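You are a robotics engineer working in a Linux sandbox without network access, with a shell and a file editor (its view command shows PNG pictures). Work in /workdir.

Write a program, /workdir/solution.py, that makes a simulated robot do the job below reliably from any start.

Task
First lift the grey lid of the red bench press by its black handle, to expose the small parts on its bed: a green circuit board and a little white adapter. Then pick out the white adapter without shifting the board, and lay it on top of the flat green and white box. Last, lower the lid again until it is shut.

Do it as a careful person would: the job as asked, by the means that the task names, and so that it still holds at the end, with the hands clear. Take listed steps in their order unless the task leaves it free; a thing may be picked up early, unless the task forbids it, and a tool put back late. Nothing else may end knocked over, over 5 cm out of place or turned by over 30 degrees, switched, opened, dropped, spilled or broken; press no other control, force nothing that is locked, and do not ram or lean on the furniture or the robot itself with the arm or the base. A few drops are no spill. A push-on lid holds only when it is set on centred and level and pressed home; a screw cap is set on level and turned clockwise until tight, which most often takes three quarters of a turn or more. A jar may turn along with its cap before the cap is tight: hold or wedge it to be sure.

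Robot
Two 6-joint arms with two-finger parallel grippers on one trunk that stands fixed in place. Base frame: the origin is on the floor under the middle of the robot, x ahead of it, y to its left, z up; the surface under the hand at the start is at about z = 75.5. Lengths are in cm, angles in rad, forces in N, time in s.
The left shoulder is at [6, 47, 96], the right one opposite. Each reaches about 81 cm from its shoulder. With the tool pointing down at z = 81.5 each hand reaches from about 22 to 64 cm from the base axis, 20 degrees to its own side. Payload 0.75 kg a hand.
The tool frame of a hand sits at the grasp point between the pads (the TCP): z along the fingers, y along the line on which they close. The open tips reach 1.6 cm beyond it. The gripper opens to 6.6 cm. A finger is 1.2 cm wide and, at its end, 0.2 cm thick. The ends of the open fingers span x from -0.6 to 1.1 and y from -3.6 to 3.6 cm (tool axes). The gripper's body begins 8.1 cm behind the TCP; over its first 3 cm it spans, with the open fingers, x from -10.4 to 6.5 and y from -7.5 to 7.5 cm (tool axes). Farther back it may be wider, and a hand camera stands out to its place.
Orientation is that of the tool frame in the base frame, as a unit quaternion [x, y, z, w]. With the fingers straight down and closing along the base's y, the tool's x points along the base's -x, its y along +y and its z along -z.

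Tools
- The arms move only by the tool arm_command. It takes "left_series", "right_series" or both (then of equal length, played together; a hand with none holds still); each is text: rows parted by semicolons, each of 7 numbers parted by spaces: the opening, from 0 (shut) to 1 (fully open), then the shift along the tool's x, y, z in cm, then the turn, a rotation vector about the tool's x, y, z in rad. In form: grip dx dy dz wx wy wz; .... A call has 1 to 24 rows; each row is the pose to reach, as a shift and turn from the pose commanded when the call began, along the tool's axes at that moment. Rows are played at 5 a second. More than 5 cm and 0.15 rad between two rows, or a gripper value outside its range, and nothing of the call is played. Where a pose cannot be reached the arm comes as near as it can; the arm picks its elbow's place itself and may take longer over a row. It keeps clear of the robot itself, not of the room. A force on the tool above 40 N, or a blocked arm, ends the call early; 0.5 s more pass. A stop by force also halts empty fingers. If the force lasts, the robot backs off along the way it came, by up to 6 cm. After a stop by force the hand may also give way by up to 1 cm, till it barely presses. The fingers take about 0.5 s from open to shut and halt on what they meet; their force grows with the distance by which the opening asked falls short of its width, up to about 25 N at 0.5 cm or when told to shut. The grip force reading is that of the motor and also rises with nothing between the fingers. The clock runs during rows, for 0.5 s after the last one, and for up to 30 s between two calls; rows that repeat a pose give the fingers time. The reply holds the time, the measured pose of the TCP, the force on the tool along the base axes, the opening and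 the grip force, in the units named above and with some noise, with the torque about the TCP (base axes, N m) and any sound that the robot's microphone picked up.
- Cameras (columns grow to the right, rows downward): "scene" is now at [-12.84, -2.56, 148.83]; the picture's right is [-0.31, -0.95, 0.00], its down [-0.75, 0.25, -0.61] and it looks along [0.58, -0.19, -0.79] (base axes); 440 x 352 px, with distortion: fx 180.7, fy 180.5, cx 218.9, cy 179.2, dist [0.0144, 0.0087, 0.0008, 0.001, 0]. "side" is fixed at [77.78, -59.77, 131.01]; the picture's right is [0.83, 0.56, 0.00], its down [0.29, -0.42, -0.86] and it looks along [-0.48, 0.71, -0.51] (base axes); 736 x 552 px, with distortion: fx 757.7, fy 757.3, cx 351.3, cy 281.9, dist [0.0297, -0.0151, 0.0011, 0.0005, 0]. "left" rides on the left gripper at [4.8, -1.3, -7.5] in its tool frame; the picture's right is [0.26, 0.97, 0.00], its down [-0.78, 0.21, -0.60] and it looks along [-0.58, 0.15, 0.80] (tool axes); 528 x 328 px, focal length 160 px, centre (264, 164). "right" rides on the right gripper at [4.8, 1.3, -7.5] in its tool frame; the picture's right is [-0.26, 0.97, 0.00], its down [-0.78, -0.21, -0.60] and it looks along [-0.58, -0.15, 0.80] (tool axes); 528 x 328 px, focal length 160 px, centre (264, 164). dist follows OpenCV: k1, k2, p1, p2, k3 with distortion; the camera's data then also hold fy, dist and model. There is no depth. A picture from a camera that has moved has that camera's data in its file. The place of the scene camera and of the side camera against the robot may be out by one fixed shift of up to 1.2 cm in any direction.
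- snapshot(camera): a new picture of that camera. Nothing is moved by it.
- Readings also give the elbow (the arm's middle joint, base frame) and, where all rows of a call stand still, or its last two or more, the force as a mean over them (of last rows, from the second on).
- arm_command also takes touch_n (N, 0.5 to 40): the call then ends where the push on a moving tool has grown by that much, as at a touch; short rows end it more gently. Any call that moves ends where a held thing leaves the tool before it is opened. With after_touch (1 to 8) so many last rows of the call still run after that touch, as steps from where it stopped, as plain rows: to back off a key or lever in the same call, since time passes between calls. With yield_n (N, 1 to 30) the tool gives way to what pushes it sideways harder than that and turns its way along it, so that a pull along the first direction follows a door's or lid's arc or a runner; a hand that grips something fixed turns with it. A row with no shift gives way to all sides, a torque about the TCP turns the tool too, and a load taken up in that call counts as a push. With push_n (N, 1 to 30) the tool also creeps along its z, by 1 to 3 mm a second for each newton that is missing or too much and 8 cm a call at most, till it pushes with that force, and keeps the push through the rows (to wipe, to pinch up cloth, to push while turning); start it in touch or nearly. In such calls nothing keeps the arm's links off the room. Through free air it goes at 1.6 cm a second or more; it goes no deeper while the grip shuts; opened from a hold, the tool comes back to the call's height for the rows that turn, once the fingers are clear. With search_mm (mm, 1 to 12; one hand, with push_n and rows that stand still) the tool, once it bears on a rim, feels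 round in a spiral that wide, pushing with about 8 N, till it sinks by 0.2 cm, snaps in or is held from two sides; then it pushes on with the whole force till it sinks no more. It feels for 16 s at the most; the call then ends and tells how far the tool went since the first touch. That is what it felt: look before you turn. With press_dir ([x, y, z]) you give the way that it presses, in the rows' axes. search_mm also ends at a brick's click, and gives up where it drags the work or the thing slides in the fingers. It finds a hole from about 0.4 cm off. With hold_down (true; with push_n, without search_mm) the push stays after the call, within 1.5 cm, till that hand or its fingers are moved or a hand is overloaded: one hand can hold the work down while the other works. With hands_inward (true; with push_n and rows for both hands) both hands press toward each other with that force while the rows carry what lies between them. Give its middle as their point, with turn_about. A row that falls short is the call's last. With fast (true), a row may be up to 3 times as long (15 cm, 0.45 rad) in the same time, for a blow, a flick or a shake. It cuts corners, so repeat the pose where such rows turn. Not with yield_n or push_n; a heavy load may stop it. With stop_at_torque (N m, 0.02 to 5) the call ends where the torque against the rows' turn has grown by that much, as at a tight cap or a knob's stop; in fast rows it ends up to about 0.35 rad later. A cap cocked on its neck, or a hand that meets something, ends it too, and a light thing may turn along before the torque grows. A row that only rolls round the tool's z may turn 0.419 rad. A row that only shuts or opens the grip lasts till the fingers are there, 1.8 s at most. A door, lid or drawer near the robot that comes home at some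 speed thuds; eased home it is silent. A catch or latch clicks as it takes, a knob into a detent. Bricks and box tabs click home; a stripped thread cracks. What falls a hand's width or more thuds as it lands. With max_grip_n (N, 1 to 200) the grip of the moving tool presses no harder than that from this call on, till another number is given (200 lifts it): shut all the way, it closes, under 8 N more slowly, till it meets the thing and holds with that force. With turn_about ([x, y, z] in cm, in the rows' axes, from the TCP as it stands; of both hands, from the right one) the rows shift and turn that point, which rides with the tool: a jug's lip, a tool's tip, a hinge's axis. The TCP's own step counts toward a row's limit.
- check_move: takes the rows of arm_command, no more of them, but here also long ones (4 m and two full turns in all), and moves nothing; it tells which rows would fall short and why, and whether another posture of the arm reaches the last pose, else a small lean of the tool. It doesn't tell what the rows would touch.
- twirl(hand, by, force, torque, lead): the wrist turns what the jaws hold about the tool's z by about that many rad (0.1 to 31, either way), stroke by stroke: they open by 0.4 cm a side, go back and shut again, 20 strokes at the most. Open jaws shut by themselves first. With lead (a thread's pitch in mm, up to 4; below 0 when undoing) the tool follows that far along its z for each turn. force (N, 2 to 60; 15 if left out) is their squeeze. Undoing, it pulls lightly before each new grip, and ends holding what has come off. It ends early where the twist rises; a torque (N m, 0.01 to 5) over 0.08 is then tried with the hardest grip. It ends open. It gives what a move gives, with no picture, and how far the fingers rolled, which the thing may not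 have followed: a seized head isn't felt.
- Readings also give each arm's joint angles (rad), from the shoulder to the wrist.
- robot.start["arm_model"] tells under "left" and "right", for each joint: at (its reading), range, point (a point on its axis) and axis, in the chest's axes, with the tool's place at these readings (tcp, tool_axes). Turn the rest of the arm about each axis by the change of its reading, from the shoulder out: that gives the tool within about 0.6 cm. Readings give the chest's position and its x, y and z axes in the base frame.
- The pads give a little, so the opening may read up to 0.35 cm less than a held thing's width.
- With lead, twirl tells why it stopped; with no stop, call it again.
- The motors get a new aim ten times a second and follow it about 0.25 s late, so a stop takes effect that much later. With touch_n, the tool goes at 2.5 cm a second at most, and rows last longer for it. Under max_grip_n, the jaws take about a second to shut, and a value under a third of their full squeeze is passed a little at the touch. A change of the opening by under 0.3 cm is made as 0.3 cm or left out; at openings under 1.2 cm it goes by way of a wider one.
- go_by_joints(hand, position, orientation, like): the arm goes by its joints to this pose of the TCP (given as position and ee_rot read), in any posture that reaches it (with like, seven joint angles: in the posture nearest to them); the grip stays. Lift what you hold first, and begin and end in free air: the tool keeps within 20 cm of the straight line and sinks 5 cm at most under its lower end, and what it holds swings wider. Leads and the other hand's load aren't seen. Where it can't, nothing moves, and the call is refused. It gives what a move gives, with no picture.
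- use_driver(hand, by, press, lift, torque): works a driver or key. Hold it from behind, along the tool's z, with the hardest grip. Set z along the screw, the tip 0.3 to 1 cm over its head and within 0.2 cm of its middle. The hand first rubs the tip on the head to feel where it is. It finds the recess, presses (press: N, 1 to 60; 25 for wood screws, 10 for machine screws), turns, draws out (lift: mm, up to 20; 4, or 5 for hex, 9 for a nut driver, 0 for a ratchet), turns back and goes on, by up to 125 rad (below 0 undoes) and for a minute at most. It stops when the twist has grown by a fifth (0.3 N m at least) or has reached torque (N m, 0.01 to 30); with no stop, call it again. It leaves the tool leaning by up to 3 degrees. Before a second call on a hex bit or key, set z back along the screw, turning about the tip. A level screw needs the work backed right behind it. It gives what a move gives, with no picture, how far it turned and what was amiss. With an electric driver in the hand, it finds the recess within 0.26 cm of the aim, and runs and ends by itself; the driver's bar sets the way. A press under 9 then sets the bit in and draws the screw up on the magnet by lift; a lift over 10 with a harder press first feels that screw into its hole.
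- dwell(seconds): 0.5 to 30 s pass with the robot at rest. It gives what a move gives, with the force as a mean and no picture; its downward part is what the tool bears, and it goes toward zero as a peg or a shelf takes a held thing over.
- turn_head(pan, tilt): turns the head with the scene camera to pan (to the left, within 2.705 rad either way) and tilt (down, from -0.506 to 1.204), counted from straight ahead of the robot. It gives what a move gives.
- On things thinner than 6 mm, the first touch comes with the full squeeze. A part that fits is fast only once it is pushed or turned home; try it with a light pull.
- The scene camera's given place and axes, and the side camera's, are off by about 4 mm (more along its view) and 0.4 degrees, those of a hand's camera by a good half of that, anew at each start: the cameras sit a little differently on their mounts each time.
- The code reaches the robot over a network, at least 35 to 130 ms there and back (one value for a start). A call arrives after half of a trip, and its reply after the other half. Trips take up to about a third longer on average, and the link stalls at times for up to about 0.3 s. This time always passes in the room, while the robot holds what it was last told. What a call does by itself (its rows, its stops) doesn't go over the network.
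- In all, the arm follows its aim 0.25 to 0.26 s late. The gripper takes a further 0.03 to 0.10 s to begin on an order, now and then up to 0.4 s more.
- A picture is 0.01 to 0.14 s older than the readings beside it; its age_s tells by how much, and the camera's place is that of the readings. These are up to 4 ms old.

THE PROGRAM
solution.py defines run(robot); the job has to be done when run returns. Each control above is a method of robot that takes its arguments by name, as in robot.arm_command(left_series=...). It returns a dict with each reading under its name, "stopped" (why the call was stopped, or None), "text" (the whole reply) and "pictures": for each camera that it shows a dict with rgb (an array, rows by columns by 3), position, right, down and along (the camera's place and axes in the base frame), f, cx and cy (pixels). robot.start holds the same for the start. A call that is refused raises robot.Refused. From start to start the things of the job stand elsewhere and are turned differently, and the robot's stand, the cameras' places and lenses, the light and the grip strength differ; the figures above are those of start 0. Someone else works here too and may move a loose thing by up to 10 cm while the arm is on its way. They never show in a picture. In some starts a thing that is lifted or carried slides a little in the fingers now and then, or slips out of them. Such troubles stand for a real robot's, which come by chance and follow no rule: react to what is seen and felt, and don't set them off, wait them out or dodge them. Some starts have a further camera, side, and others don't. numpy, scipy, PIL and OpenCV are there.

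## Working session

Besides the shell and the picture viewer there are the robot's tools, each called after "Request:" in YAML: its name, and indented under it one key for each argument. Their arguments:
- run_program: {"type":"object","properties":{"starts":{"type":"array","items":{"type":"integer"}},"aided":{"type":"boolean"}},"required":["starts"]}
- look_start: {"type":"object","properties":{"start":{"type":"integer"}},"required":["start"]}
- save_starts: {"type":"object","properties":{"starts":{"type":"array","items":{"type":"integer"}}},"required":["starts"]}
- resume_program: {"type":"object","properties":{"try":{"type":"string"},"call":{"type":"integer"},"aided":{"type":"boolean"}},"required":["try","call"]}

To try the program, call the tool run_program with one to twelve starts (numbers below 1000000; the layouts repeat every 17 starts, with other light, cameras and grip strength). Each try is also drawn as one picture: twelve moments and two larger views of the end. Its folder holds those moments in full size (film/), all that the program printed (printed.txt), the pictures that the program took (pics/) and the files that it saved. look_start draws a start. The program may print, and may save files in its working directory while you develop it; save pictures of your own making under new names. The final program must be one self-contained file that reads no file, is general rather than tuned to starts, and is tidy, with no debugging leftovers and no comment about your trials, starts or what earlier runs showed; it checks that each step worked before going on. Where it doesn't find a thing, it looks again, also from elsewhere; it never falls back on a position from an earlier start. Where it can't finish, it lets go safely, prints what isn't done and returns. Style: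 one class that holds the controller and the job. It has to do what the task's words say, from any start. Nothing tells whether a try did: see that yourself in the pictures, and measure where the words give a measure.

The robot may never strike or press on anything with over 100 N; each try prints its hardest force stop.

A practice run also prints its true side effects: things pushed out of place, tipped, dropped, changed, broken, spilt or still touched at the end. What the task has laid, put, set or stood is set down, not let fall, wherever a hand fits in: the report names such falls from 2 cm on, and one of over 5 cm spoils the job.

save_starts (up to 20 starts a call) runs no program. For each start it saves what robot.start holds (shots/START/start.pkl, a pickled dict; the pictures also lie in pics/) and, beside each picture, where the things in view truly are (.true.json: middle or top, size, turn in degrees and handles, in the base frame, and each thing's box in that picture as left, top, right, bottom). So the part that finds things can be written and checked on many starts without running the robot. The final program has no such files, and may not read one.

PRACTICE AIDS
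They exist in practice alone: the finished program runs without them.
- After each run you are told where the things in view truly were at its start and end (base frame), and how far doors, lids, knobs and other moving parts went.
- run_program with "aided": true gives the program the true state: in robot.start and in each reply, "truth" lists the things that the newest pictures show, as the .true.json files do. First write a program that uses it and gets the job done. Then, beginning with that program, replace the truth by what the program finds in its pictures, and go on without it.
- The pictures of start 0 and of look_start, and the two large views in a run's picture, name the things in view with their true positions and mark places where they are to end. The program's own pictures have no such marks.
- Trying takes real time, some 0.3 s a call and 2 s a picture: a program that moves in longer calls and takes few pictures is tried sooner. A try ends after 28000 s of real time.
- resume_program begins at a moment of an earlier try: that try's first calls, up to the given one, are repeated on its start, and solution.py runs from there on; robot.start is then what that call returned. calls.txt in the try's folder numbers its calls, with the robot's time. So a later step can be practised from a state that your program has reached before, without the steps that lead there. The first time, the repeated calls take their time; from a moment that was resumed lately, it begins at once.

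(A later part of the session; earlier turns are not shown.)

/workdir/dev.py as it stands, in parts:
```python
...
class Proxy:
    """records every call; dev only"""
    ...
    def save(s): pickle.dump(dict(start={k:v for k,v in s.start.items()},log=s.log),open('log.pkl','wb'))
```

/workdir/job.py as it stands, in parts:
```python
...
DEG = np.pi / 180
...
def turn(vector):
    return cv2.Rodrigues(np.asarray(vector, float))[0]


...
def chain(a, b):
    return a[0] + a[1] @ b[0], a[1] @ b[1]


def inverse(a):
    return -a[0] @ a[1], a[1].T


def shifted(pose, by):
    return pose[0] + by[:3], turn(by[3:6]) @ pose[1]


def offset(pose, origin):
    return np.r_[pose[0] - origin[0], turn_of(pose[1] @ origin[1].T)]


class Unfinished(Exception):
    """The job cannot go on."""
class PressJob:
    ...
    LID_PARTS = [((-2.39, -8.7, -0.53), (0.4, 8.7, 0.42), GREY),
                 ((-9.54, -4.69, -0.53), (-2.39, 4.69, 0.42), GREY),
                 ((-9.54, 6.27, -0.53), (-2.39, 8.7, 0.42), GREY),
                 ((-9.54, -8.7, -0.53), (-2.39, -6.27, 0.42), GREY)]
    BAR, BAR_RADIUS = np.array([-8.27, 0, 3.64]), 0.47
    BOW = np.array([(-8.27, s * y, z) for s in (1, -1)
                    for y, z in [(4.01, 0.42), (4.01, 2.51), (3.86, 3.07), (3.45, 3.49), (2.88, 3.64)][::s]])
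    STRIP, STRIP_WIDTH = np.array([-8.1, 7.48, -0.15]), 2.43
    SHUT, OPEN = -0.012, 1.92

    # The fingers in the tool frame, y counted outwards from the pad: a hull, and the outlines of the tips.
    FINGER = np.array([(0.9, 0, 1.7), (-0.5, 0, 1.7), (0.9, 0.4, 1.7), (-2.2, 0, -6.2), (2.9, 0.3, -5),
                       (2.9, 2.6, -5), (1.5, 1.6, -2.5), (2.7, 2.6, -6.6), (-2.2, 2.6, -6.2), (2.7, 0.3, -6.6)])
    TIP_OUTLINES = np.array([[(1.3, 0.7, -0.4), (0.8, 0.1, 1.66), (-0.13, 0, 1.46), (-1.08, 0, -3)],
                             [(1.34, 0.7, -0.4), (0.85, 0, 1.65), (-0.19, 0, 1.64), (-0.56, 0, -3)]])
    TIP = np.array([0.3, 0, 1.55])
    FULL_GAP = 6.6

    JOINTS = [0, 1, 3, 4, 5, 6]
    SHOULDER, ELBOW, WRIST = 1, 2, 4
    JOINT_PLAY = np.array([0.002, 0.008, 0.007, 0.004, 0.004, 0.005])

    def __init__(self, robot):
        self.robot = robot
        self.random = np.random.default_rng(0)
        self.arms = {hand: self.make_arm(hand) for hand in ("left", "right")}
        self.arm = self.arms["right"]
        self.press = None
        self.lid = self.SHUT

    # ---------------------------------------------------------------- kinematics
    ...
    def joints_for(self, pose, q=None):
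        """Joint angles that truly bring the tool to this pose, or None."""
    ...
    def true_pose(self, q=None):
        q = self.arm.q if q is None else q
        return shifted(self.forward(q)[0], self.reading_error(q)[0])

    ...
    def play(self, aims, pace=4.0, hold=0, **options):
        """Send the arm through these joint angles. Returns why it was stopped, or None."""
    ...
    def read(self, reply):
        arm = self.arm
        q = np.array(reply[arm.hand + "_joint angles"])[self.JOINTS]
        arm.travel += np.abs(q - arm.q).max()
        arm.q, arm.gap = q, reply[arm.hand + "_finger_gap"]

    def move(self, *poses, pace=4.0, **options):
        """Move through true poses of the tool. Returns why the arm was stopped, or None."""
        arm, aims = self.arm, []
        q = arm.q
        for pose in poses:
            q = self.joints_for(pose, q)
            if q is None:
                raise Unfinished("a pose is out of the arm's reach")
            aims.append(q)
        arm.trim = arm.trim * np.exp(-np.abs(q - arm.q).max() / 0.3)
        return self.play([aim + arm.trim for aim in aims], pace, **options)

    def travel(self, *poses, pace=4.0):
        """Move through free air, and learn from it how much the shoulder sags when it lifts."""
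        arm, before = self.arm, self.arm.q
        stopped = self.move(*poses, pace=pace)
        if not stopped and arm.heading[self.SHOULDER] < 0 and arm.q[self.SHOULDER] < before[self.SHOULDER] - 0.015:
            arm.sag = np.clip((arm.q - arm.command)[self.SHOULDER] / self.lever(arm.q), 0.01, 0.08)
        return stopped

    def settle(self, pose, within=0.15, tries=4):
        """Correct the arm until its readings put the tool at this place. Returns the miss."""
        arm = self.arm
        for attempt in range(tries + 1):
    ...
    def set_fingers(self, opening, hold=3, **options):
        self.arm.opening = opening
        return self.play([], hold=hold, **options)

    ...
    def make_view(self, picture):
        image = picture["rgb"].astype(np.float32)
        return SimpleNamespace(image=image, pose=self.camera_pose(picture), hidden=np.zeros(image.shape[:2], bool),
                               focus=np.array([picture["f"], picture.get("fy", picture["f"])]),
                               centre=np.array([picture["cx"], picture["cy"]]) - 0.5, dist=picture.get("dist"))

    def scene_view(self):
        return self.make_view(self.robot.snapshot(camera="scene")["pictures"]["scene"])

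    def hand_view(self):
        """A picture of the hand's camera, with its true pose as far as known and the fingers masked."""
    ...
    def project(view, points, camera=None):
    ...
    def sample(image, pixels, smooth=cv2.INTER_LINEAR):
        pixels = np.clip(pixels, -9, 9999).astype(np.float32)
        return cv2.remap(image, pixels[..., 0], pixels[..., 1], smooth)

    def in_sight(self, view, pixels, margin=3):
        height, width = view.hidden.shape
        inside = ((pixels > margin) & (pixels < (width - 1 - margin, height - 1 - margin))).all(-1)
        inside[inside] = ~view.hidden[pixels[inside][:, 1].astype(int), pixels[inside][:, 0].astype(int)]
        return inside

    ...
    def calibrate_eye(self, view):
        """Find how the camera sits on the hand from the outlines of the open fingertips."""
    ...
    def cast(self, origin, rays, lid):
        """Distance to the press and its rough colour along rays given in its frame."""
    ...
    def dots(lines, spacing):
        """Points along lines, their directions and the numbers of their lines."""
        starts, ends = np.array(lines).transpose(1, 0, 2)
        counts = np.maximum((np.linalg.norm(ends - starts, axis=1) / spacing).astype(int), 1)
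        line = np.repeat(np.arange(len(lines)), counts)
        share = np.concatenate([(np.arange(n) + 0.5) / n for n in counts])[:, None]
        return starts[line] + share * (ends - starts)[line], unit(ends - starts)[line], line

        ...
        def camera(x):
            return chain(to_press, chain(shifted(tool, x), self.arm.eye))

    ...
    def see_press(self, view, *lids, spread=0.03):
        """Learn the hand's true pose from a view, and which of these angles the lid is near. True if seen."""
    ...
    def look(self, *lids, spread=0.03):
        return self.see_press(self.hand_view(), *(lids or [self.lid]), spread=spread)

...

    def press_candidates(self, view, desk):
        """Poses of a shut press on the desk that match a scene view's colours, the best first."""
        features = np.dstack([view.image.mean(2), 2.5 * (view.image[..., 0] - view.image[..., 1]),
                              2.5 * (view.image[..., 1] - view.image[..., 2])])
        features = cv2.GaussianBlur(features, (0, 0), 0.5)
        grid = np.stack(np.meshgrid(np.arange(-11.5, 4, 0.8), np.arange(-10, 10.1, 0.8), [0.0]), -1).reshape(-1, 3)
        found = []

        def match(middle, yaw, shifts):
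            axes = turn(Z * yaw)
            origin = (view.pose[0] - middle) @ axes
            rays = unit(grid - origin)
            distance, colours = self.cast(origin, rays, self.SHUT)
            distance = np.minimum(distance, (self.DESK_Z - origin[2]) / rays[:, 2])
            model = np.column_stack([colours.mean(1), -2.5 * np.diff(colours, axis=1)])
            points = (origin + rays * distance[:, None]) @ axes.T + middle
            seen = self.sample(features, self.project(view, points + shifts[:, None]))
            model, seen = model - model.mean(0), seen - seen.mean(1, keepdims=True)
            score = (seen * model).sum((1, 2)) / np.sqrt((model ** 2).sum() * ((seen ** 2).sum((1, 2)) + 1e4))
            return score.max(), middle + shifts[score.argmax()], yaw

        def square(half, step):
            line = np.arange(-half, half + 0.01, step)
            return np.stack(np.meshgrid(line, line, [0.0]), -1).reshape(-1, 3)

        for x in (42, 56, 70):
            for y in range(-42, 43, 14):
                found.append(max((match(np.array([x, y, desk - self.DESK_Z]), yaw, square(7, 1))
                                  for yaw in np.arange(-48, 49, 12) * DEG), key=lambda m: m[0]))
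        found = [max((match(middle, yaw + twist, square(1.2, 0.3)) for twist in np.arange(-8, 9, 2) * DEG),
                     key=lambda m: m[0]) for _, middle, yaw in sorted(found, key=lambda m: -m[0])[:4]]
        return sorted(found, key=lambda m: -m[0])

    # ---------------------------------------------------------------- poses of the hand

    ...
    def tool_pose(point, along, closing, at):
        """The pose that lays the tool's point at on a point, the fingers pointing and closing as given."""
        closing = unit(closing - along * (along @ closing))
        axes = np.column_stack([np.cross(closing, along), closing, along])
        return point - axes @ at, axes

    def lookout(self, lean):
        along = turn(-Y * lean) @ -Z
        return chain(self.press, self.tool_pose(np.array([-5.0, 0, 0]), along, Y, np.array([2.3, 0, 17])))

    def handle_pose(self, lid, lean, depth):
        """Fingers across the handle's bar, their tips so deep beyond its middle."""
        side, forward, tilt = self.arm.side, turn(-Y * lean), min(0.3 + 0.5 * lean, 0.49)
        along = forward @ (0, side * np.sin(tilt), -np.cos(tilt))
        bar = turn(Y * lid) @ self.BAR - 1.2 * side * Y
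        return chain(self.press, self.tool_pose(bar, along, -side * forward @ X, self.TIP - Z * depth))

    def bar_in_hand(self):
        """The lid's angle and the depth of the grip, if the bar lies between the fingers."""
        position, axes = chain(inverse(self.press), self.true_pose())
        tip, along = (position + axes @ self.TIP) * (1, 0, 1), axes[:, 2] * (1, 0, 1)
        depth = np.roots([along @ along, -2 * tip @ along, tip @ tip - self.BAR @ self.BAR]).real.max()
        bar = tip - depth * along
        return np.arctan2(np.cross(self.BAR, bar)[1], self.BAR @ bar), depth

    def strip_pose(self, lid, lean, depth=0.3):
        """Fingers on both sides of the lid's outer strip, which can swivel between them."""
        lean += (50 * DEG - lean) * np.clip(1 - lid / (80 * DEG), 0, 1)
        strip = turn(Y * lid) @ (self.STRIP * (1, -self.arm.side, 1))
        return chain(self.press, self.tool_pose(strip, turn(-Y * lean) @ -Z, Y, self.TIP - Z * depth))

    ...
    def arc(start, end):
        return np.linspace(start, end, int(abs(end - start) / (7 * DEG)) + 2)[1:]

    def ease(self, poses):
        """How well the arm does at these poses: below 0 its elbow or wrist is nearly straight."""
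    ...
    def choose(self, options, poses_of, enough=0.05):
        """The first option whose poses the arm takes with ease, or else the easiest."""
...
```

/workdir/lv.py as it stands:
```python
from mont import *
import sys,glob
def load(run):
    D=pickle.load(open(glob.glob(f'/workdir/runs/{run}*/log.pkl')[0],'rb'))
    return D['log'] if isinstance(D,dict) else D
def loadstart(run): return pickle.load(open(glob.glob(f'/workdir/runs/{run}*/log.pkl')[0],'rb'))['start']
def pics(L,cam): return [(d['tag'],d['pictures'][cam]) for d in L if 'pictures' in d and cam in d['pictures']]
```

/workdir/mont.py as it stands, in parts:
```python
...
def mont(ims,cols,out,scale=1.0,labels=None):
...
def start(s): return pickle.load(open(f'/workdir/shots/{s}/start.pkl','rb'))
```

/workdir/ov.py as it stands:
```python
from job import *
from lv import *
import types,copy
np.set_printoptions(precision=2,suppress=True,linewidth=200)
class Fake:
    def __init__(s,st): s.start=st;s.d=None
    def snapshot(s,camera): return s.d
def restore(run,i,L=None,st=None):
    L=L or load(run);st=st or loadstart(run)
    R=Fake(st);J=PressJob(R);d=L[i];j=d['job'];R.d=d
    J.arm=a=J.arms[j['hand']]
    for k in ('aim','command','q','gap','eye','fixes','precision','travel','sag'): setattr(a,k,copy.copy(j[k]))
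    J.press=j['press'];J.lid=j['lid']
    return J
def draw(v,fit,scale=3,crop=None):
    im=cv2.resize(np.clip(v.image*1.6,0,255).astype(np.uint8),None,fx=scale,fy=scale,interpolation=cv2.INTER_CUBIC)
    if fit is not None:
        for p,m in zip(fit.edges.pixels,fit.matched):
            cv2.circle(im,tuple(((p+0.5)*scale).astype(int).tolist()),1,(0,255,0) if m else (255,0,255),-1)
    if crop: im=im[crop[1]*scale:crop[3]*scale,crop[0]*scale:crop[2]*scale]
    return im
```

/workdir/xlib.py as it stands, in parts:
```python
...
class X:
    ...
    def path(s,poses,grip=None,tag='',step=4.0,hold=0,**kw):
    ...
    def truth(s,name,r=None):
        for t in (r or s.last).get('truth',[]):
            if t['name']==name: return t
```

```bash
cd /workdir; cp job.py job_v1.py; python - <<'E'
s=open('job.py').read()

s=s.replace('''    SHUT, OPEN = -0.012, 1.92

''','''    SHUT, UPRIGHT, OPEN = -0.012, 1.55, 1.92

    # The loose things (length, width, height), the desk's height and the front edge of the robot's deck.
    ADAPTER, BOX = np.array([2.5, 1.0, 0.6]), np.array([11, 7.5, 1.8])
    DESK, DECK_X, DECK_Z = 75.5, 18.0, 84.0
    CARRY_HEIGHT = DESK + 3.8

''')
s=s.replace('''    TIP = np.array([0.3, 0, 1.55])
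''','''    TIP = np.array([0.3, 0, 1.55])
    BODY = np.array([(-10.4, -7.5, -40), (6.5, 7.5, -8.1)])
''')
s=s.replace('''        self.press = None
        self.lid = self.SHUT
''','''        self.press = self.box = self.adapter = None
        self.lid = self.SHUT
''')
s=s.replace('''        """Move through true poses of the tool. Returns why the arm was stopped, or None."""
        arm, aims = self.arm, []
        q = arm.q
        for pose in poses:
            q = self.joints_for(pose, q)
            if q is None:
                raise Unfinished("a pose is out of the arm's reach")
            aims.append(q)
        arm.trim = arm.trim * np.exp(-np.abs(q - arm.q).max() / 0.3)
        return self.play([aim + arm.trim for aim in aims], pace, **options)
''','''        """Move through true poses of the tool. Returns why the arm was stopped, or None.

        At far reach the joints' friction alone can trip the force limit, so such a stop is followed by
        a new and brisker attempt, as long as the arm gains ground.
        """
        arm, aims = self.arm, []
        q = arm.q
        for pose in poses:
            q = self.joints_for(pose, q)
            if q is None:
                raise Unfinished("a pose is out of the arm's reach")
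            aims.append(q)
        arm.trim = arm.trim * np.exp(-np.abs(q - arm.q).max() / 0.3)
        for attempt in range(6):
            before = arm.q
            stopped = self.play([aim + arm.trim for aim in aims], pace, **options)
            if not stopped or "force" not in stopped or attempt and np.abs(arm.q - before).max() < 0.015:
                break
            passed = np.argmin([np.abs(aim - arm.q).max() for aim in aims])
            aims, pace = aims[min(passed + 1, len(aims) - 1):], max(pace, 2.0)
        return stopped
''')
s=s.replace('''    def press_candidates(self, view, desk):
        """Poses of a shut press on the desk that match a scene view's colours, the best first."""''','''    def press_candidates(self, view):
        """Poses of the press on the desk that match a scene view's colours, the best first."""''')
s=s.replace("distance, colours = self.cast(origin, rays, self.SHUT)","distance, colours = self.cast(origin, rays, self.lid)")
s=s.replace("np.array([x, y, desk - self.DESK_Z])","np.array([x, y, self.DESK - self.DESK_Z])")
s=s.replace('''        return sorted(found, key=lambda m: -m[0])

''','''        return [(middle, turn(Z * yaw)) for score, middle, yaw in sorted(found, key=lambda m: -m[0]) if score > 0.3]

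    # ---------------------------------------------------------------- seeing the box and the adapter

    def top_view(self, view, middle, half, step):
        """A level square of points round a middle, their colours in a view, and which of them it shows."""
        line = np.arange(-half, half + step / 2, step)
        points = np.stack(np.meshgrid(line, line, [0.0]), -1)[:, :, 0] + middle
        pixels, (eye, axes) = self.project(view, points), view.pose
        at_deck = eye[0] + (points[..., 0] - eye[0]) * (eye[2] - self.DECK_Z) / (eye[2] - middle[2])
        seen = (self.in_sight(view, pixels) & ((points - eye) @ axes[:, 2] > 1)
                & (np.minimum(at_deck, points[..., 0]) > self.DECK_X + 0.5))
        return points, self.sample(view.image, pixels), seen

    @staticmethod
    def best_rectangle(points, evidence, size, rim):
        """Score and pose of the rectangle whose inside stands out most from each of its four sides."""
        step = points[0, 1, 0] - points[0, 0, 0]
        count = int((np.hypot(*size[:2]) / 2 + rim) / step) + 1
        grid = np.dstack(np.meshgrid(*[np.arange(-count, count + 1) * step] * 2))
        half, found = size[:2] / 2, []

        def mean_over(offsets, extent):
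            kernel = np.clip((extent - np.abs(offsets)) / step + 0.5, 0, 1).prod(2)
            return cv2.filter2D(evidence.astype(np.float32), -1, kernel / kernel.sum(), borderType=cv2.BORDER_CONSTANT)

        for yaw in np.arange(0, 180, 6) * DEG:
            local = grid @ turn(Z * yaw)[:2, :2]
            sides = np.array([mean_over(local - way * (half + rim / 2), np.where(way, rim / 2, half))
                              for way in np.array([(1, 0), (-1, 0), (0, 1), (0, -1)])])
            score = mean_over(local, half) - (sides.max(0) + sides.mean(0)) / 2
            found.append((score.max(), (points.reshape(-1, 3)[score.argmax()], turn(Z * yaw))))
        return max(found, key=lambda f: f[0])

    def see_box(self, view, middle, half):
        """Find the box's top near a middle: green or white, it is less red than the wood. True if seen."""
        points, colours, seen = self.top_view(view, np.r_[middle[:2], self.DESK + self.BOX[2]], half, 0.3)
        bare = seen & (colours[..., 0] > 1.1 * colours[..., 2]) & (colours[..., 0] > np.maximum(colours[..., 1], 40))
        if bare.sum() < 200:
            return False
        ratio = np.log((colours + 3) / np.median(colours[bare], axis=0))
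        evidence = np.clip((ratio[..., 1] - ratio[..., 0] - 0.12) / 0.06, -1, 1) * (seen & (ratio[..., 1] > -0.6))
        score, pose = self.best_rectangle(points, evidence, self.BOX, 1.5)
        self.last_score = score
        if score > 0.9:
            self.box = pose
        return score > 0.9

    def see_adapter(self, view, middle, half):
        """Find the adapter near a middle, as a small white oblong, and what it lies on. True if seen."""
        points, colours, seen = self.top_view(view, middle + Z * self.ADAPTER[2] / 2, half, 0.1)
        if seen.sum() < 200:
            return False
        white = np.log(colours.min(2) + 10)
        score, (place, axes) = self.best_rectangle(points, (white - np.median(white[seen])) * seen, self.ADAPTER, 0.5)
        self.last_score = score
        if score < 0.35:
            return False
        eye, bed = view.pose[0], chain(self.press, (np.array([-4.7, 0, self.BED_Z]), np.eye(3)))
        for name, pose, size in (("press", bed, (11, 20)), ("box", self.box, self.BOX[:2]),
                                 ("desk", (Z * self.DESK, np.eye(3)), np.inf)):
            if pose is not None:
                foot = eye + (place - eye) * (eye[2] - pose[0][2] - self.ADAPTER[2] / 2) / (eye[2] - place[2])
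                foot[2] = pose[0][2]
                if (2 * np.abs((foot - pose[0]) @ pose[1])[:2] < size).all():
                    self.adapter = SimpleNamespace(foot=foot, yaw=np.arctan2(axes[1, 0], axes[0, 0]), on=name)
                    return True

''')
open('job.py','w').write(s)
E
cat > tb.py <<'E'
from ov import *
import json,time
for s in range(17):
    st=start(s);J=PressJob(Fake(st))
    T={t['name']:t for t in json.load(open(f'shots/{s}/pics/000_scene.true.json'))['things']}
    b=T.get('battery box');t=time.time()
    v=J.make_view(st['pictures']['scene']);ok=J.see_box(v,np.array([35,-8,0]),40)
    sc=J.last_score;t=time.time()-t
    e=J.box and (J.box[0]-b['centre'],(np.degrees(np.arctan2(J.box[1][1,0],J.box[1][0,0]))-b['yaw'])%180)
    # best distractor
    p=J.project(v,np.array(b['centre']));cv2.circle(v.hidden.view(np.uint8),tuple(p.astype(int).tolist()),20,1,-1)
    J.box=None;J.see_box(v,np.array([35,-8,0]),40)
    print(s,ok,'%.2f'%sc,e,'%.1fs'%t,'other %.2f'%J.last_score,J.box and J.box[0])
E
python tb.py
```

```text
0 True 1.12 (array([-0.2, -0.5,  0.9]), np.float64(96.0)) 1.0s other 0.62 None
1 True 1.00 (array([-0.5,  0.7,  0.9]), np.float64(82.0)) 0.9s other 0.54 None
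2 True 1.02 (array([ 14.5, -21.2,   0.9]), np.float64(45.0)) 1.0s other 1.02 [ 46.3 -38.7  77.3]
3 True 1.32 (array([0.2, 1.1, 0.9]), np.float64(88.0)) 1.0s other 0.74 None
4 True 1.19 (array([-0.6, -0.6,  0.9]), np.float64(96.0)) 0.9s other 0.84 None
5 True 1.23 (array([-0.2,  0.3,  0.9]), np.float64(92.0)) 0.9s other 0.78 None
6 True 1.00 (array([1.1, 0.7, 0.9]), np.float64(83.0)) 0.8s other 0.54 None
7 True 1.32 (array([-0.8, -0.3,  0.9]), np.float64(91.0)) 0.9s other 0.81 None
8 True 1.09 (array([0.1, 0.9, 0.9]), np.float64(94.0)) 0.9s other 0.84 None
9 True 1.16 (array([0.3, 0.5, 0.9]), np.float64(86.0)) 0.9s other 0.89 None
10 True 1.18 (array([ 1. , -0.4,  0.9]), np.float64(92.0)) 0.9s other 0.65 None
11 True 1.24 (array([-0.9,  1.3,  0.9]), np.float64(92.0)) 0.9s other 0.88 None
12 True 1.10 (array([0.2, 0.6, 0.9]), np.float64(85.0)) 0.8s other 0.53 None
13 True 1.21 (array([0.7, 0.8, 0.9]), np.float64(90.0)) 0.9s other 1.07 [ 47.2 -42.6  77.3]
14 True 1.07 (array([-0.6, -0.1,  0.9]), np.float64(85.0)) 0.9s other 0.82 None
15 True 1.18 (array([-0.9, -0.4,  0.9]), np.float64(86.00000000000001)) 0.8s other 0.54 None
16 True 1.25 (array([-0.8, -0. ,  0.9]), np.float64(87.0)) 0.9s other 0.92 [ 50.8 -42.9  77.3]
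```

```bash
cd /workdir; cat > a.py <<'E'
from ov import *
ims=[]
for s in (2,13,1,6):
    st=start(s);J=PressJob(Fake(st));v=J.make_view(st['pictures']['scene'])
    points, colours, seen = J.top_view(v, np.r_[35,-8,77.3], 40, 0.3)
    bare = seen & (colours[..., 0] > 1.1 * colours[..., 2]) & (colours[..., 0] > np.maximum(colours[..., 1], 40))
    ratio = np.log((colours + 3) / np.median(colours[bare], axis=0))
    ev = np.clip((ratio[..., 1] - ratio[..., 0] - 0.12) / 0.06, -1, 1) * (seen & (ratio[..., 1] > -0.6))
    ims+=[(colours*seen[...,None]).astype(np.uint8)[:,70:],np.dstack([(ev*127+128).astype(np.uint8)]*3)[:,70:]]
mont(ims,4,'v/a.png',1.6)
E
python a.py
```

```text
(no output)
```

View /workdir/v/a.png

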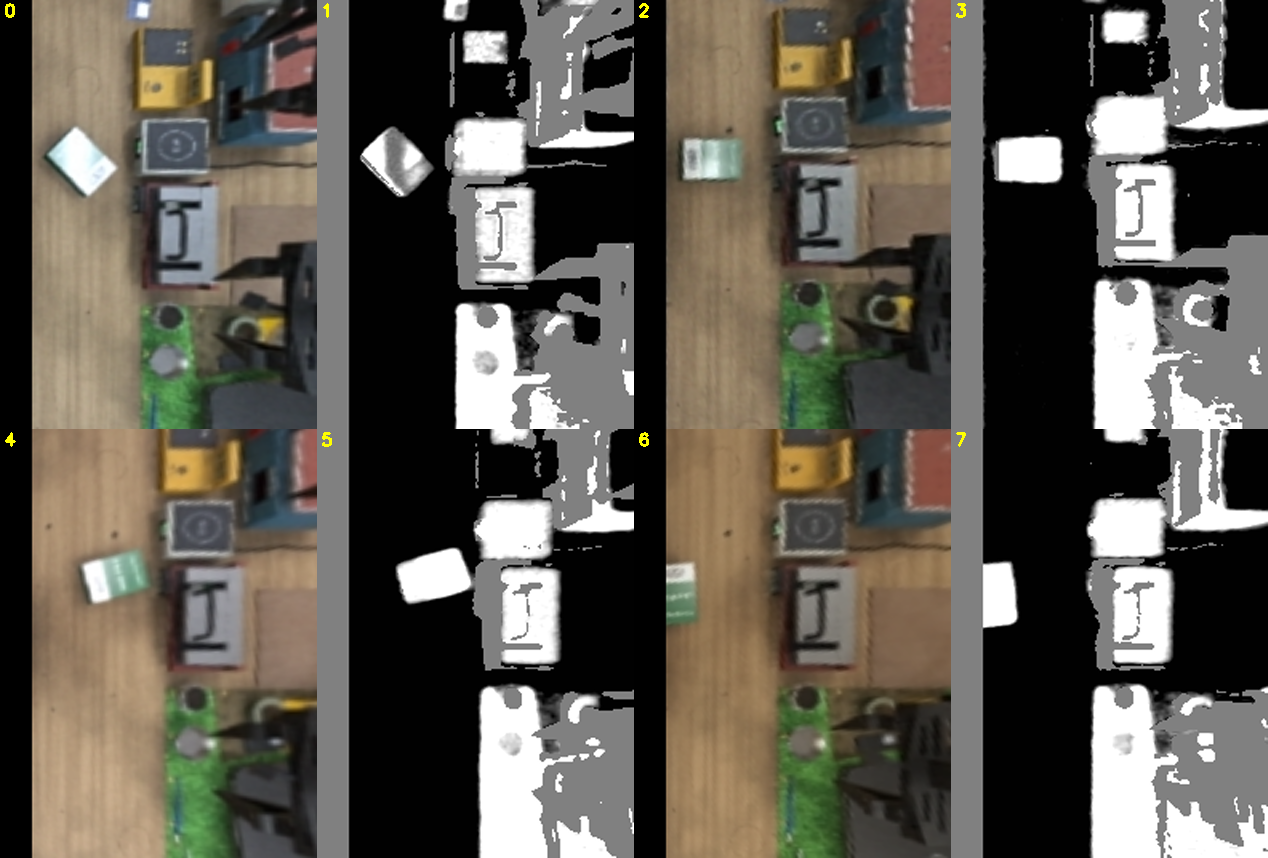

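```bash
cd /workdir; python - <<'E'
s=open('job.py').read()
s=s.replace('''        evidence = np.clip((ratio[..., 1] - ratio[..., 0] - 0.12) / 0.06, -1, 1) * (seen & (ratio[..., 1] > -0.6))
''','''        evidence = np.clip((ratio @ (-1, 1.4, 0) - 0.26) / 0.1, -1, 1) * (seen & (ratio[..., 1] > -0.6))
''')
s=s.replace("green or white, it is less red than the wood.","it is greener or whiter than the wood.")
s=s.replace("local - way * (half + rim / 2)","local - way * (half + rim)")
s=s.replace("count = int((np.hypot(*size[:2]) / 2 + rim) / step) + 1","count = int((np.hypot(*size[:2]) / 2 + 1.5 * rim) / step) + 1")
s=s.replace("self.ADAPTER, 0.5)","self.ADAPTER, 0.4)")
open('job.py','w').write(s)
E
python tb.py
cat > ta.py <<'E'
from ov import *
for r in ('010_start2','010_start3','010_start4'):
    L=load(r);st=loadstart(r)
    for i,d in enumerate(L):
        if 'pictures' in d and d['tag'] in('open','rim6','rim2'):
            J=restore(r,i,L,st);v=J.hand_view();J.see_press(v,J.OPEN,J.UPRIGHT)
            m=chain(J.press,(np.array([-5.3,0,J.BED_Z]),np.eye(3)))[0]
            ok=J.see_adapter(v,m,11);sc=J.last_score;a=J.adapter
            loc=a and (a.foot-J.press[0])@J.press[1]
            if a:
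                p=J.project(v,a.foot);cv2.circle(v.hidden.view(np.uint8),tuple(p.astype(int).tolist()),22,1,-1);J.see_adapter(v,m,11)
            print(r,d['tag'],ok,'%.2f'%sc,loc,a and (round(a.yaw/DEG),a.on),'other %.2f'%J.last_score,(J.adapter.foot-J.press[0])@J.press[1], d['truth'].get('white usb adapter',{}).get('centre'),d['truth']['press lid']['pivot'])
E
python ta.py
```

```text
0 True 1.82 (array([-0.5, -0.5,  0.9]), np.float64(90.0)) 0.5s other 0.89 None
1 True 1.91 (array([-0.5,  0.7,  0.9]), np.float64(88.0)) 0.5s other 1.01 [51.1  4.8 77.3]
2 True 1.92 (array([-0.5, -0.2,  0.9]), np.float64(87.0)) 0.5s other 0.96 [46.9 14.1 77.3]
3 True 1.77 (array([0.5, 0.8, 0.9]), np.float64(94.0)) 0.5s other 0.92 [52.3 10.5 77.3]
4 True 1.93 (array([-0.6, -0.6,  0.9]), np.float64(90.0)) 0.5s other 0.99 [57.7 28.2 77.3]
5 True 1.91 (array([-0.5,  0.3,  0.9]), np.float64(92.0)) 0.5s other 1.00 [47.8 27.6 77.3]
6 True 1.05 (array([0.8, 0.7, 0.9]), np.float64(89.0)) 0.5s other 0.93 [48.1  5.4 77.3]
7 True 1.92 (array([-0.8, -0.3,  0.9]), np.float64(91.0)) 0.5s other 0.94 [45.7  9.  77.3]
8 True 1.82 (array([0.1, 0.6, 0.9]), np.float64(88.0)) 0.5s other 1.00 [52.6  9.9 77.3]
9 True 1.22 (array([-0. ,  0.5,  0.9]), np.float64(86.0)) 0.5s other 0.99 [47.8 27.6 77.3]
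10 True 1.87 (array([ 1. , -0.1,  0.9]), np.float64(86.0)) 0.5s other 0.97 [54.1  9.6 77.3]
11 True 1.48 (array([-0.9,  1. ,  0.9]), np.float64(92.0)) 0.5s other 0.87 None
12 True 1.32 (array([0.2, 0.3, 0.9]), np.float64(85.0)) 0.5s other 0.96 [47.8  5.4 77.3]
13 True 1.86 (array([0.7, 0.5, 0.9]), np.float64(90.0)) 0.5s other 0.98 [48.4  9.9 77.3]
14 True 1.64 (array([-0.6, -0.1,  0.9]), np.float64(85.0)) 0.5s other 0.79 None
15 True 1.89 (array([-0.9, -0.7,  0.9]), np.float64(86.00000000000001)) 0.5s other 0.99 [46.6  3.9 77.3]
16 True 1.61 (array([-0.8, -0.3,  0.9]), np.float64(93.0)) 0.5s other 0.99 [52.3  9.6 77.3]
010_start2 open True 0.96 [-5.4   4.1  -1.72] (0, 'press') other 0.38 [-5.8  -5.1  -1.72] [48.1, 0.5, 77.8] [53.7, -3.5, 79.2]
010_start2 rim6 True 0.38 [ 5.14 10.88 -3.7 ] (60, 'desk') other 0.38 [ 5.91 -5.23 -3.7 ] None [53.7, -3.5, 79.2]
010_start2 rim2 True 0.41 [ 6.16 -4.98 -3.7 ] (78, 'desk') other 0.34 [ 6.16 -4.98 -3.7 ] None [53.7, -3.5, 79.2]
010_start3 open True 0.88 [-5.4   4.1  -1.72] (6, 'press') other 0.36 [-5.7  -4.9  -1.72] [53.1, -4.5, 77.8] [58.7, -8.5, 79.2]
010_start3 rim6 True 0.43 [ 5.71 11.05 -3.7 ] (54, 'desk') other 0.39 [ 5.82 -5.21 -3.7 ] None [58.7, -8.5, 79.2]
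010_start3 rim2 True 0.42 [ 5.97 -5.05 -3.7 ] (60, 'desk') other 0.25 [ 5.97 -5.05 -3.7 ] None [58.7, -8.5, 79.2]
010_start4 open True 1.01 [-5.46  4.11 -1.72] (0, 'press') other 0.72 [ 7.36 -8.15 -3.7 ] [58.1, -9.5, 77.8] [63.7, -13.5, 79.2]
010_start4 rim6 True 0.50 [ 4.36 -5.33 -3.7 ] (126, 'desk') other 0.34 [ 4.36 -5.33 -3.7 ] None [63.7, -13.5, 79.2]
010_start4 rim2 True 0.53 [ 4.41 -5.07 -3.7 ] (120, 'desk') other 0.45 [-2.52 -9.3  -1.72] None [63.7, -13.5, 79.2]
```

```bash
cd /workdir; python - <<'E'
s=open('job.py').read()
s=s.replace("score = mean_over(local, half) - (sides.max(0) + sides.mean(0)) / 2","score = mean_over(local, half) - sides.max(0)")
s=s.replace('''        if score > 0.9:
            self.box = pose
        return score > 0.9
''','''        if score > 0.5:
            self.box = pose
        return score > 0.5
''')
s=s.replace('''        if seen.sum() < 200:
            return False
''','''        local = (points - self.press[0]) @ self.press[1]
        seen &= local[..., 0] < np.where(np.abs(local[..., 1]) < 10, -1, -11)
        if seen.sum() < 200:
            return False
''')
s+='''
    def pinch_pose(self, foot, heading, lean):
        """Fingers on both sides of an adapter that lies here, their lowest corners just above its support."""
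        axes = turn(Z * heading) @ turn(-Y * lean)
        tip = foot + turn(Z * heading) @ (0.2, 0, 0.08 + 0.5 * abs(np.sin(lean)))
        return self.tool_pose(tip, axes @ -Z, axes @ Y, self.TIP)

    @staticmethod
    def raised(pose, by):
        return pose[0] + Z * by, pose[1]

    @staticmethod
    def backed(pose, by):
        return pose[0] - pose[1][:, 2] * by, pose[1]

    def has_room(self, pose):
        """Whether the gripper's body keeps a centimetre off the lid and the robot's deck."""
        low, high = self.BODY + [[-1], [1]]
        rim = self.dots([((-9.54, -8.7, z), (-9.54, 8.7, z)) for z in (-0.53, 3.64)], 1)[0] @ turn(Y * self.lid).T
        position, axes = chain(inverse(self.press), pose)
        local = (rim - position) @ axes
        corners = np.array([(x, y, high[2]) for x in (low[0], high[0]) for y in (low[1], high[1])]) @ pose[1].T + pose[0]
        return not (((local > low) & (local < high)).all(1).any()
                    or ((corners[:, 0] < self.DECK_X) & (corners[:, 2] < self.DECK_Z)).any())

    def bearing(self, point):
        """The direction in which a point lies from the shoulder."""
        x, y, _ = point - self.arm.points[self.SHOULDER]
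        return np.arctan2(y, x)

    # ---------------------------------------------------------------- the job: finding the press

    def park(self):
        self.travel(self.tool_pose(np.array([30, -42 * self.arm.side, 106]), -Z, Y, np.zeros(3)))

    def get_ready(self):
        """Take the arm on whose side the press stands, park the other, and calibrate the hand's camera."""
        found = self.press_candidates(self.make_view(self.robot.start["pictures"]["scene"]))
        worker = "left" if found and found[0][0][1] > 0 else "right"
        for hand in sorted(self.arms, key=lambda name: name == worker):
            self.arm = self.arms[hand]
            if hand != worker or not found:
                self.park()
        if found:
            self.press = found[0]
            self.travel(self.lookout(25 * DEG))
        self.calibrate_eye(self.hand_view())
        self.survey(self.SHUT)

    def survey(self, *lids):
        """Look at the whole press from above and return that view. Search anew if it is not where it was."""
        arm = self.arm
        for place in self.places_of_press():
            if place is not self.press:
                self.press, arm.fixes = place, []
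            for lean in np.array([35, 20]) * DEG:
                if self.joints_for(self.lookout(lean)) is not None:
                    if self.ease([self.lookout(lean)]) > -0.3:
                        self.travel(self.lookout(lean))
                        view = self.hand_view()
                        if self.see_press(view, *lids):
                            return view
        raise Unfinished("the press is not to be seen")

    def places_of_press(self):
        if self.press is not None:
            yield self.press
            yield self.press[0].copy(), self.press[1]
        self.park()
        for pan in (-0.3 * self.arm.side, 0.3 * self.arm.side):
            self.robot.turn_head(pan=pan, tilt=0.9)
            yield from self.press_candidates(self.scene_view())[:2]

    # ---------------------------------------------------------------- the job: the lid

    def reach_in(self, pose, opening):
        """Bring the open fingers to a pose on the press, looking on the way. True if they got there."""
        self.arm.opening = opening
        self.travel(self.backed(pose, 8))
        if not self.look():
            return False
        self.travel(self.backed(pose, 2.6))
        self.settle(self.backed(pose, 2.6))
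        if not self.look():
            self.travel(self.backed(pose, 8))
            return False
        self.settle(self.backed(pose, 2.6), 0.12)
        self.move(pose, pace=1.0)
        self.settle(pose)
        return True

    def let_go(self, opening):
        self.set_fingers(opening)
        self.travel(self.backed(self.true_pose(), 4), pace=1.0)
        self.travel(self.backed(self.true_pose(), 4))

    def open_lid(self):
        for _ in range(4):
            if self.lid < 1:
                self.lift_handle()
            else:
                self.swing_by_strip(self.OPEN - 3 * DEG)
            view = self.survey(self.OPEN, self.UPRIGHT, self.SHUT)
            if self.lid > self.OPEN - 10 * DEG:
                return view
        raise Unfinished("the lid does not stay open")

    def lift_handle(self):
        """Lift the lid by its handle till it is past its balance, from where it sinks onto its stop.

        The hand leans forwards as far as reach demands. The more it leans, the shallower it must hold
        the bar at the top, or the near finger would wedge against the lid's edge.
        """
        arm, top, halfway = self.arm, 93 * DEG, 58 * DEG

        def room(lean):
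            return np.clip((118 * DEG - top - lean) * 7.4 - 0.25, -0.3, 0.7)

        def grip(lid, depth):
            return self.handle_pose(lid, lean, depth)

        lean = self.choose(np.arange(8, 29) * DEG, lambda l: [self.handle_pose(0, l, 0.8), self.handle_pose(top, l, room(l))])
        depth = room(lean)
        if not self.reach_in(grip(0, 0.8), 3.0):
            return
        self.set_fingers(0, max_grip_n=10)
        if abs(arm.gap - 2 * self.BAR_RADIUS) < 0.35:
            self.move(*[grip(lid, 0.8) for lid in self.arc(0, halfway)], pace=1.2)
        if abs(arm.gap - 2 * self.BAR_RADIUS) > 0.35:
            return self.let_go(3.0)
        self.look(self.bar_in_hand()[0])
        self.set_fingers(1.4)
        self.settle(grip(halfway, depth + 0.15), 0.1)
        self.set_fingers(0.8, max_grip_n=4)
        aim = 80 * DEG
        self.move(*[grip(lid, depth + 0.1) for lid in self.arc(halfway, aim)], pace=0.8)
        for _ in range(3):
            self.look(self.bar_in_hand()[0])
            lacking = top - self.bar_in_hand()[0]
            if lacking < 1.5 * DEG:
                break
            last, aim = aim, min(aim + lacking, top + 4 * DEG)
            if self.move(*[grip(lid, depth) for lid in self.arc(last, aim)], pace=0.5):
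                break
        arm.opening = 1.5
        for back in (0, 0.6, 1.2, 3.5):
            self.move(chain(grip(aim, depth - back), (-0.25 * arm.side * Y, np.eye(3))), pace=0.4, hold=2)
        self.travel(grip(aim, -7))

    def swing_by_strip(self, goal):
        """Swing the raised lid to an angle. Behind it the handle is out of reach, so hold its outer strip."""
        arm, start = self.arm, self.lid
        lean = self.choose(np.arange(20, 46, 5) * DEG,
                           lambda l: [self.strip_pose(lid, l) for lid in np.linspace(start, goal, 3)], 0.15)
        if not self.reach_in(self.strip_pose(start, lean), 3.3):
            return
        self.set_fingers(0, max_grip_n=200)
        stages = [(goal, 0.5)] if goal > start else [(60 * DEG, 1.2), (30 * DEG, 1.0), (13 * DEG, 0.5), (goal, 0.12)]
        for end, pace in stages:
            if abs(arm.gap - self.STRIP_WIDTH) > 0.35:
                break
            self.move(*[self.strip_pose(lid, lean) for lid in self.arc(start, end)], pace=pace)
            if 20 * DEG < end < start:
                self.look(end, spread=0.06)
            start = end
        self.let_go(3.2)

    def shut_lid(self):
        for _ in range(4):
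            self.survey(self.lid, self.OPEN, self.UPRIGHT, self.SHUT)
            if self.lid < 3 * DEG:
                return
            self.swing_by_strip(-3 * DEG)
        raise Unfinished("the lid does not shut")

    # ---------------------------------------------------------------- the job: the adapter

    def holds_adapter(self):
        return self.arm.opening == 0 and 0.4 < self.arm.gap < 1.5

    def overlook(self, point, distance):
        """A view of a point on the desk from this far above it."""
        def pose(option):
            axes = turn(Z * (self.bearing(point) + option[0])) @ turn(-Y * option[1])
            return self.tool_pose(point, axes @ -Z, axes @ Y, np.array([2.3, 0, distance]))

        options = [(twist, lean * DEG) for lean in (20, 10, 35, 0, 50) for twist in (0, -0.5, 0.5)]
        self.travel(pose(self.choose([o for o in options if self.has_room(pose(o))], lambda o: [pose(o)])))
        return self.hand_view()

    def find_adapter(self):
        """Look for the adapter where it was last, then on the bed, then over the desk in front of the press."""
        if self.adapter and self.adapter.on != "press":
            if self.see_adapter(self.overlook(self.adapter.foot, 12), self.adapter.foot, 10):
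                return
        for _ in range(2):
            view = self.survey(self.lid)
            if self.see_adapter(view, self.press[0] + self.press[1] @ (-6, 0, self.BED_Z), 11):
                return
            for x, y in ((-17, 0), (-27, 0), (-27, -14), (-17, -14), (-17, 14), (-27, 14)):
                point = self.press[0] + self.press[1] @ (x, y, self.DESK_Z)
                point[0] = max(point[0], self.DECK_X + 8)
                view = self.overlook(point, 14)
                if self.see_adapter(view, point + Z, 11):
                    return
        raise Unfinished("the adapter is not to be seen")

    def pick_adapter(self):
        """Pinch the adapter across its width and raise it a little. Returns the hand's lean, or None."""
        arm = self.arm

        def heading(near):
            return near + (self.adapter.yaw - near + np.pi / 2) % np.pi - np.pi / 2

        def pose():
            return self.pinch_pose(self.adapter.foot, heading(towards), lean)

        first = heading(self.bearing(self.adapter.foot))
        options = [(towards, lean * DEG) for towards in (first, first - np.pi, first + np.pi)
                   for lean in (20, 25, 30, 15, 35, 10, 40, 0, 45, -10, -20)]
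        options = [o for o in options if self.has_room(self.pinch_pose(self.adapter.foot, *o))]
        towards, lean = self.choose(options, lambda o: [self.pinch_pose(self.adapter.foot, *o)], 0.1)
        arm.opening = 2.6
        for back in (8, 2.2, 2.2):
            self.travel(self.backed(pose(), back))
            if back < 3:
                self.settle(self.backed(pose(), back))
            view, expected = self.hand_view(), self.adapter.foot
            if self.adapter.on == "press":
                self.see_press(view, self.lid)
            if not self.see_adapter(view, expected, 4):
                self.travel(self.backed(pose(), 9))
                return None
            if back < 3 and np.linalg.norm(self.adapter.foot - expected) < 0.4:
                break
        self.settle(self.backed(pose(), 2.2), 0.12)
        self.move(self.backed(pose(), 0.6), pace=1.0)
        self.settle(self.backed(pose(), 0.6))
        if self.adapter.on == "press":
            self.move(pose(), pace=0.4)
            self.settle(pose(), 0.1, tries=2)
        else:
            self.lower_to_touch(pose())
        self.set_fingers(0, max_grip_n=15)
        if self.holds_adapter():
            grasp = self.true_pose()
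            lifted = self.raised(grasp, self.CARRY_HEIGHT - self.adapter.foot[2])
            self.travel(lifted, pace=0.8)
            self.settle(lifted, 0.5, tries=2)
        if self.holds_adapter():
            return lean
        self.let_go(2.6)
        return None

    def lower_to_touch(self, pose):
        """Lower the hand towards a pose, and past it if need be, until it rests on something. True if so."""
        heights = [self.true_pose()[0][2] - pose[0][2]]
        for height in np.arange(heights[0] - 0.3, -3.2, -0.3):
            self.move(self.raised(pose, height), pace=0.4)
            heights.append(self.true_pose()[0][2] - pose[0][2])
            if heights[-1] < min(1.2, heights[0] - 0.2) and heights[-1] > max(heights[-3:]) - 0.2 and len(heights) > 3:
                self.last_heights = heights
                return heights[-1] > -1.2
        return False

    def find_box(self):
        for pan in (None, -0.3, 0.3):
            if pan is not None:
                self.robot.turn_head(pan=pan, tilt=1.0)
            if self.see_box(self.scene_view(), np.array([35, 0]), 48):
                return True
        return False

    def carry_to_box(self, lean):
        """Carry the adapter low over the desk till the box is seen under it. Returns the pose that lays it down."""
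        for _ in range(4):
            middle = self.box[0]
            options = [(self.bearing(middle) + twist, lean + more * DEG)
                       for more in (0, -5, 5, -10, 10, -15, 15, -20, 20) for twist in (0, -0.4, 0.4)]
            options = [o for o in options if self.has_room(self.pinch_pose(middle, *o))]
            pose = self.pinch_pose(middle, *self.choose(options, lambda o: [self.pinch_pose(middle, *o)], 0.1))
            if not self.glide(self.raised(pose, self.CARRY_HEIGHT - middle[2])):
                return None
            if not (self.see_box(self.hand_view(), middle, 18) or self.find_box()):
                break
            if np.linalg.norm(self.box[0] - middle) < 2:
                return pose[0] + self.box[0] - middle, pose[1]
        raise Unfinished("the box is not to be seen")

    def glide(self, goal):
        """Move level in short stretches, turning the hand on the way. True if the adapter is still held."""
        start = self.true_pose()
        way = offset(goal, start)
        count = int(np.linalg.norm(way[:3]) / 8) + 1
        for stretch in range(count):
            shares = (stretch + np.arange(1, 5) / 4) / count
            poses = [shifted(start, way * np.r_[[share] * 3, [share ** 2] * 3]) for share in shares]
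            self.travel(*poses, pace=1.6)
            if not self.holds_adapter():
                self.adapter.foot, self.adapter.on = np.r_[poses[1][0][:2], self.DESK], "desk"
                return False
            self.settle(poses[-1], 0.6, tries=1)
        return self.holds_adapter()

    def move_adapter(self):
        for _ in range(6):
            self.find_adapter()
            if self.adapter.on == "box":
                return
            lean = self.pick_adapter()
            if lean is None:
                continue
            if not self.find_box():
                raise Unfinished("the box is not to be seen")
            pose = self.carry_to_box(lean)
            if pose is not None:
                self.lower_to_touch(pose)
                self.adapter.foot, self.adapter.on = self.box[0], "box"
            self.let_go(2.4)
        raise Unfinished("the adapter does not get onto the box")

    def run(self):
        steps = [("find the press", self.get_ready), ("lift the lid", self.open_lid),
                 ("lay the adapter on the box", self.move_adapter), ("shut the lid", self.shut_lid)]
        for done, (_, step) in enumerate(steps):
            try:
                step()
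            except (Unfinished, self.robot.Refused) as reason:
                print(f"Stopped, as {reason}. Not done: " + ", ".join(name for name, _ in steps[done:]) + ".")
                self.let_go(3.0)
                return
        print("Done: the adapter lies on the box and the lid is shut.")


def run(robot):
    PressJob(robot).run()
'''
open('job.py','w').write(s)
E
python tb.py; python ta.py
cat > solution.py <<'E'
import sys
sys.path.insert(0,'/workdir')
from job import *
import dev
def run(robot): dev.traced(robot,PressJob)
E
cat >> dev.py <<'E'

import traceback
from job import chain,inverse,turn,DEG,Y
np.set_printoptions(precision=2,suppress=True,linewidth=170)
def traced(robot,cls,body=None,setup=None):
    """runs the job with a trace written to trace.txt"""
    R=Proxy(robot)
    if setup: J=setup(R)
    else: J=cls(R)
    R.job=J;out=open('trace.txt','w');stack=[]
    def last():
        return ([d for d in R.log if 't' in d and d['t'] is not None] or [{'t':0}])[-1]
    def tr(n,k='centre'): return R.truth.get(n,{}).get(k)
    def note(name,res):
        a=J.arm;d=last();x=''
        if name=='see_press': x='q %s lid %.1f true %s'%(J.last_fit and round(J.last_fit.quality,2),J.lid/DEG,tr('press lid','now'))
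        if name=='see_press' and stack and 'lift_handle' in stack and a.gap<1.6: b=J.bar_in_hand();x+=' hand %.1f d %.2f'%(b[0]/DEG,b[1])
        if name=='see_box': x='s %.2f %s true %s'%(getattr(J,'last_score',0),J.box and J.box[0],tr('battery box'))
        if name=='see_adapter': x='s %.2f %s true %s %s'%(getattr(J,'last_score',0),J.adapter and (J.adapter.foot,round(J.adapter.yaw/DEG),J.adapter.on),tr('white usb adapter'),tr('white usb adapter','yaw'))
        if name=='lower_to_touch': x=np.array(getattr(J,'last_heights',[]))
        if name in('settle',): x='%.2f'%res
        if name=='choose': x=np.round(np.array(res)/DEG)
        if name in('settle','travel','set_fingers'):
            p=J.true_pose();x='%s tip %s gap %.2f'%(x,p[0]+p[1]@J.TIP,a.gap)
        F=np.linalg.norm(d.get(a.hand+'_wrist_force',[0]))
        print('%3d %5.1f %-14s %-14s %s %s el %.2f F %.0f'%(len(R.log)-1,d['t'],stack[-1] if stack else '',name,res if isinstance(res,(bool,np.bool_)) else '',x,a.q[2],F),file=out)
    def wrap(name,quiet):
        f=getattr(J,name)
        def g(*a,**k):
            if quiet: stack.append(name);R.tag_=name
            try: res=f(*a,**k)
            finally:
                if quiet: stack.pop();R.tag_=stack[-1] if stack else ''
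            if not quiet: note(name,res)
            return res
        setattr(J,name,g)
    for n in 'see_press see_box see_adapter lower_to_touch settle choose travel set_fingers calibrate_eye'.split(): wrap(n,False)
    for n in 'survey lift_handle swing_by_strip find_adapter pick_adapter carry_to_box let_go find_box'.split(): wrap(n,True)
    try: (body(R,J) if body else J.run())
    except Exception: traceback.print_exc(file=sys.stdout)
    finally:
        ev=[(i,d['tag'],d.get('heard') or '',(d.get('stopped') or '')[30:52],'REACH' if 'out of reach' in d.get('text','') else '') for i,d in enumerate(R.log) if d.get('heard') or d.get('stopped') or 'out of reach' in d.get('text','')]
        print('calls',len(R.log),'t',last()['t'],' | '.join(' '.join(map(str,e)).strip() for e in ev));out.close();R.save()
import sys
E
```

```text
0 True 1.80 (array([-0.5, -0.5,  0.9]), np.float64(90.0)) 0.5s other 0.86 [53.2  4.5 77.3]
1 True 1.90 (array([-0.5,  0.7,  0.9]), np.float64(94.0)) 0.5s other 0.93 [51.7  5.4 77.3]
2 True 1.92 (array([-0.5, -0.2,  0.9]), np.float64(87.0)) 0.5s other 0.90 [47.2 14.4 77.3]
3 True 1.69 (array([0.5, 0.8, 0.9]), np.float64(94.0)) 0.5s other 0.85 [52.3 10.5 77.3]
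4 True 1.92 (array([-0.6, -0.6,  0.9]), np.float64(90.0)) 0.5s other 0.87 [57.7 28.8 77.3]
5 True 1.90 (array([-0.5,  0.3,  0.9]), np.float64(92.0)) 0.5s other 0.81 [48.1 27.9 77.3]
6 True 0.86 (array([24.8, 23.2,  0.9]), np.float64(29.000000000000004)) 0.5s other 0.85 [47.8  5.4 77.3]
7 True 1.90 (array([-0.8, -0.3,  0.9]), np.float64(91.0)) 0.5s other 0.83 [45.4  9.  77.3]
8 True 1.76 (array([0.1, 0.6, 0.9]), np.float64(88.0)) 0.5s other 0.94 [52.6  9.9 77.3]
9 True 0.86 (array([-0. ,  0.5,  0.9]), np.float64(86.0)) 0.5s other 0.81 [47.5 27.6 77.3]
10 True 1.85 (array([1. , 0.2, 0.9]), np.float64(86.0)) 0.5s other 0.86 [53.8  9.3 77.3]
11 True 1.25 (array([-1.2,  1.6,  0.9]), np.float64(80.0)) 0.5s other 0.78 [52.6 11.4 77.3]
12 True 1.12 (array([0.2, 0.3, 0.9]), np.float64(121.0)) 0.6s other 0.85 [47.5  5.4 77.3]
13 True 1.85 (array([0.4, 0.5, 0.9]), np.float64(90.0)) 0.6s other 0.90 [48.4 10.2 77.3]
14 True 1.55 (array([-0.6, -0.1,  0.9]), np.float64(85.0)) 0.6s other 0.75 [52.6 27.3 77.3]
15 True 1.88 (array([-0.9, -0.7,  0.9]), np.float64(86.00000000000001)) 0.5s other 0.92 [46.3  3.9 77.3]
16 True 1.54 (array([-1.1, -0.3,  0.9]), np.float64(105.0)) 0.5s other 0.94 [52.3  9.6 77.3]
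010_start2 open True 0.93 [-5.4   4.1  -1.72] (174, 'press') other 0.26 [-5.4   4.1  -1.72] [48.1, 0.5, 77.8] [53.7, -3.5, 79.2]Traceback (most recent call last):
  File "/workdir/ta.py", line 12, in <module>
    print(r,d['tag'],ok,'%.2f'%sc,loc,a and (round(a.yaw/DEG),a.on),'other %.2f'%J.last_score,(J.adapter.foot-J.press[0])@J.press[1], d['truth'].get('white usb adapter',{}).get('centre'),d['truth']['press lid']['pivot'])
                                                                                               ^^^^^^^^^^^^^^
AttributeError: 'NoneType' object has no attribute 'foot'
```

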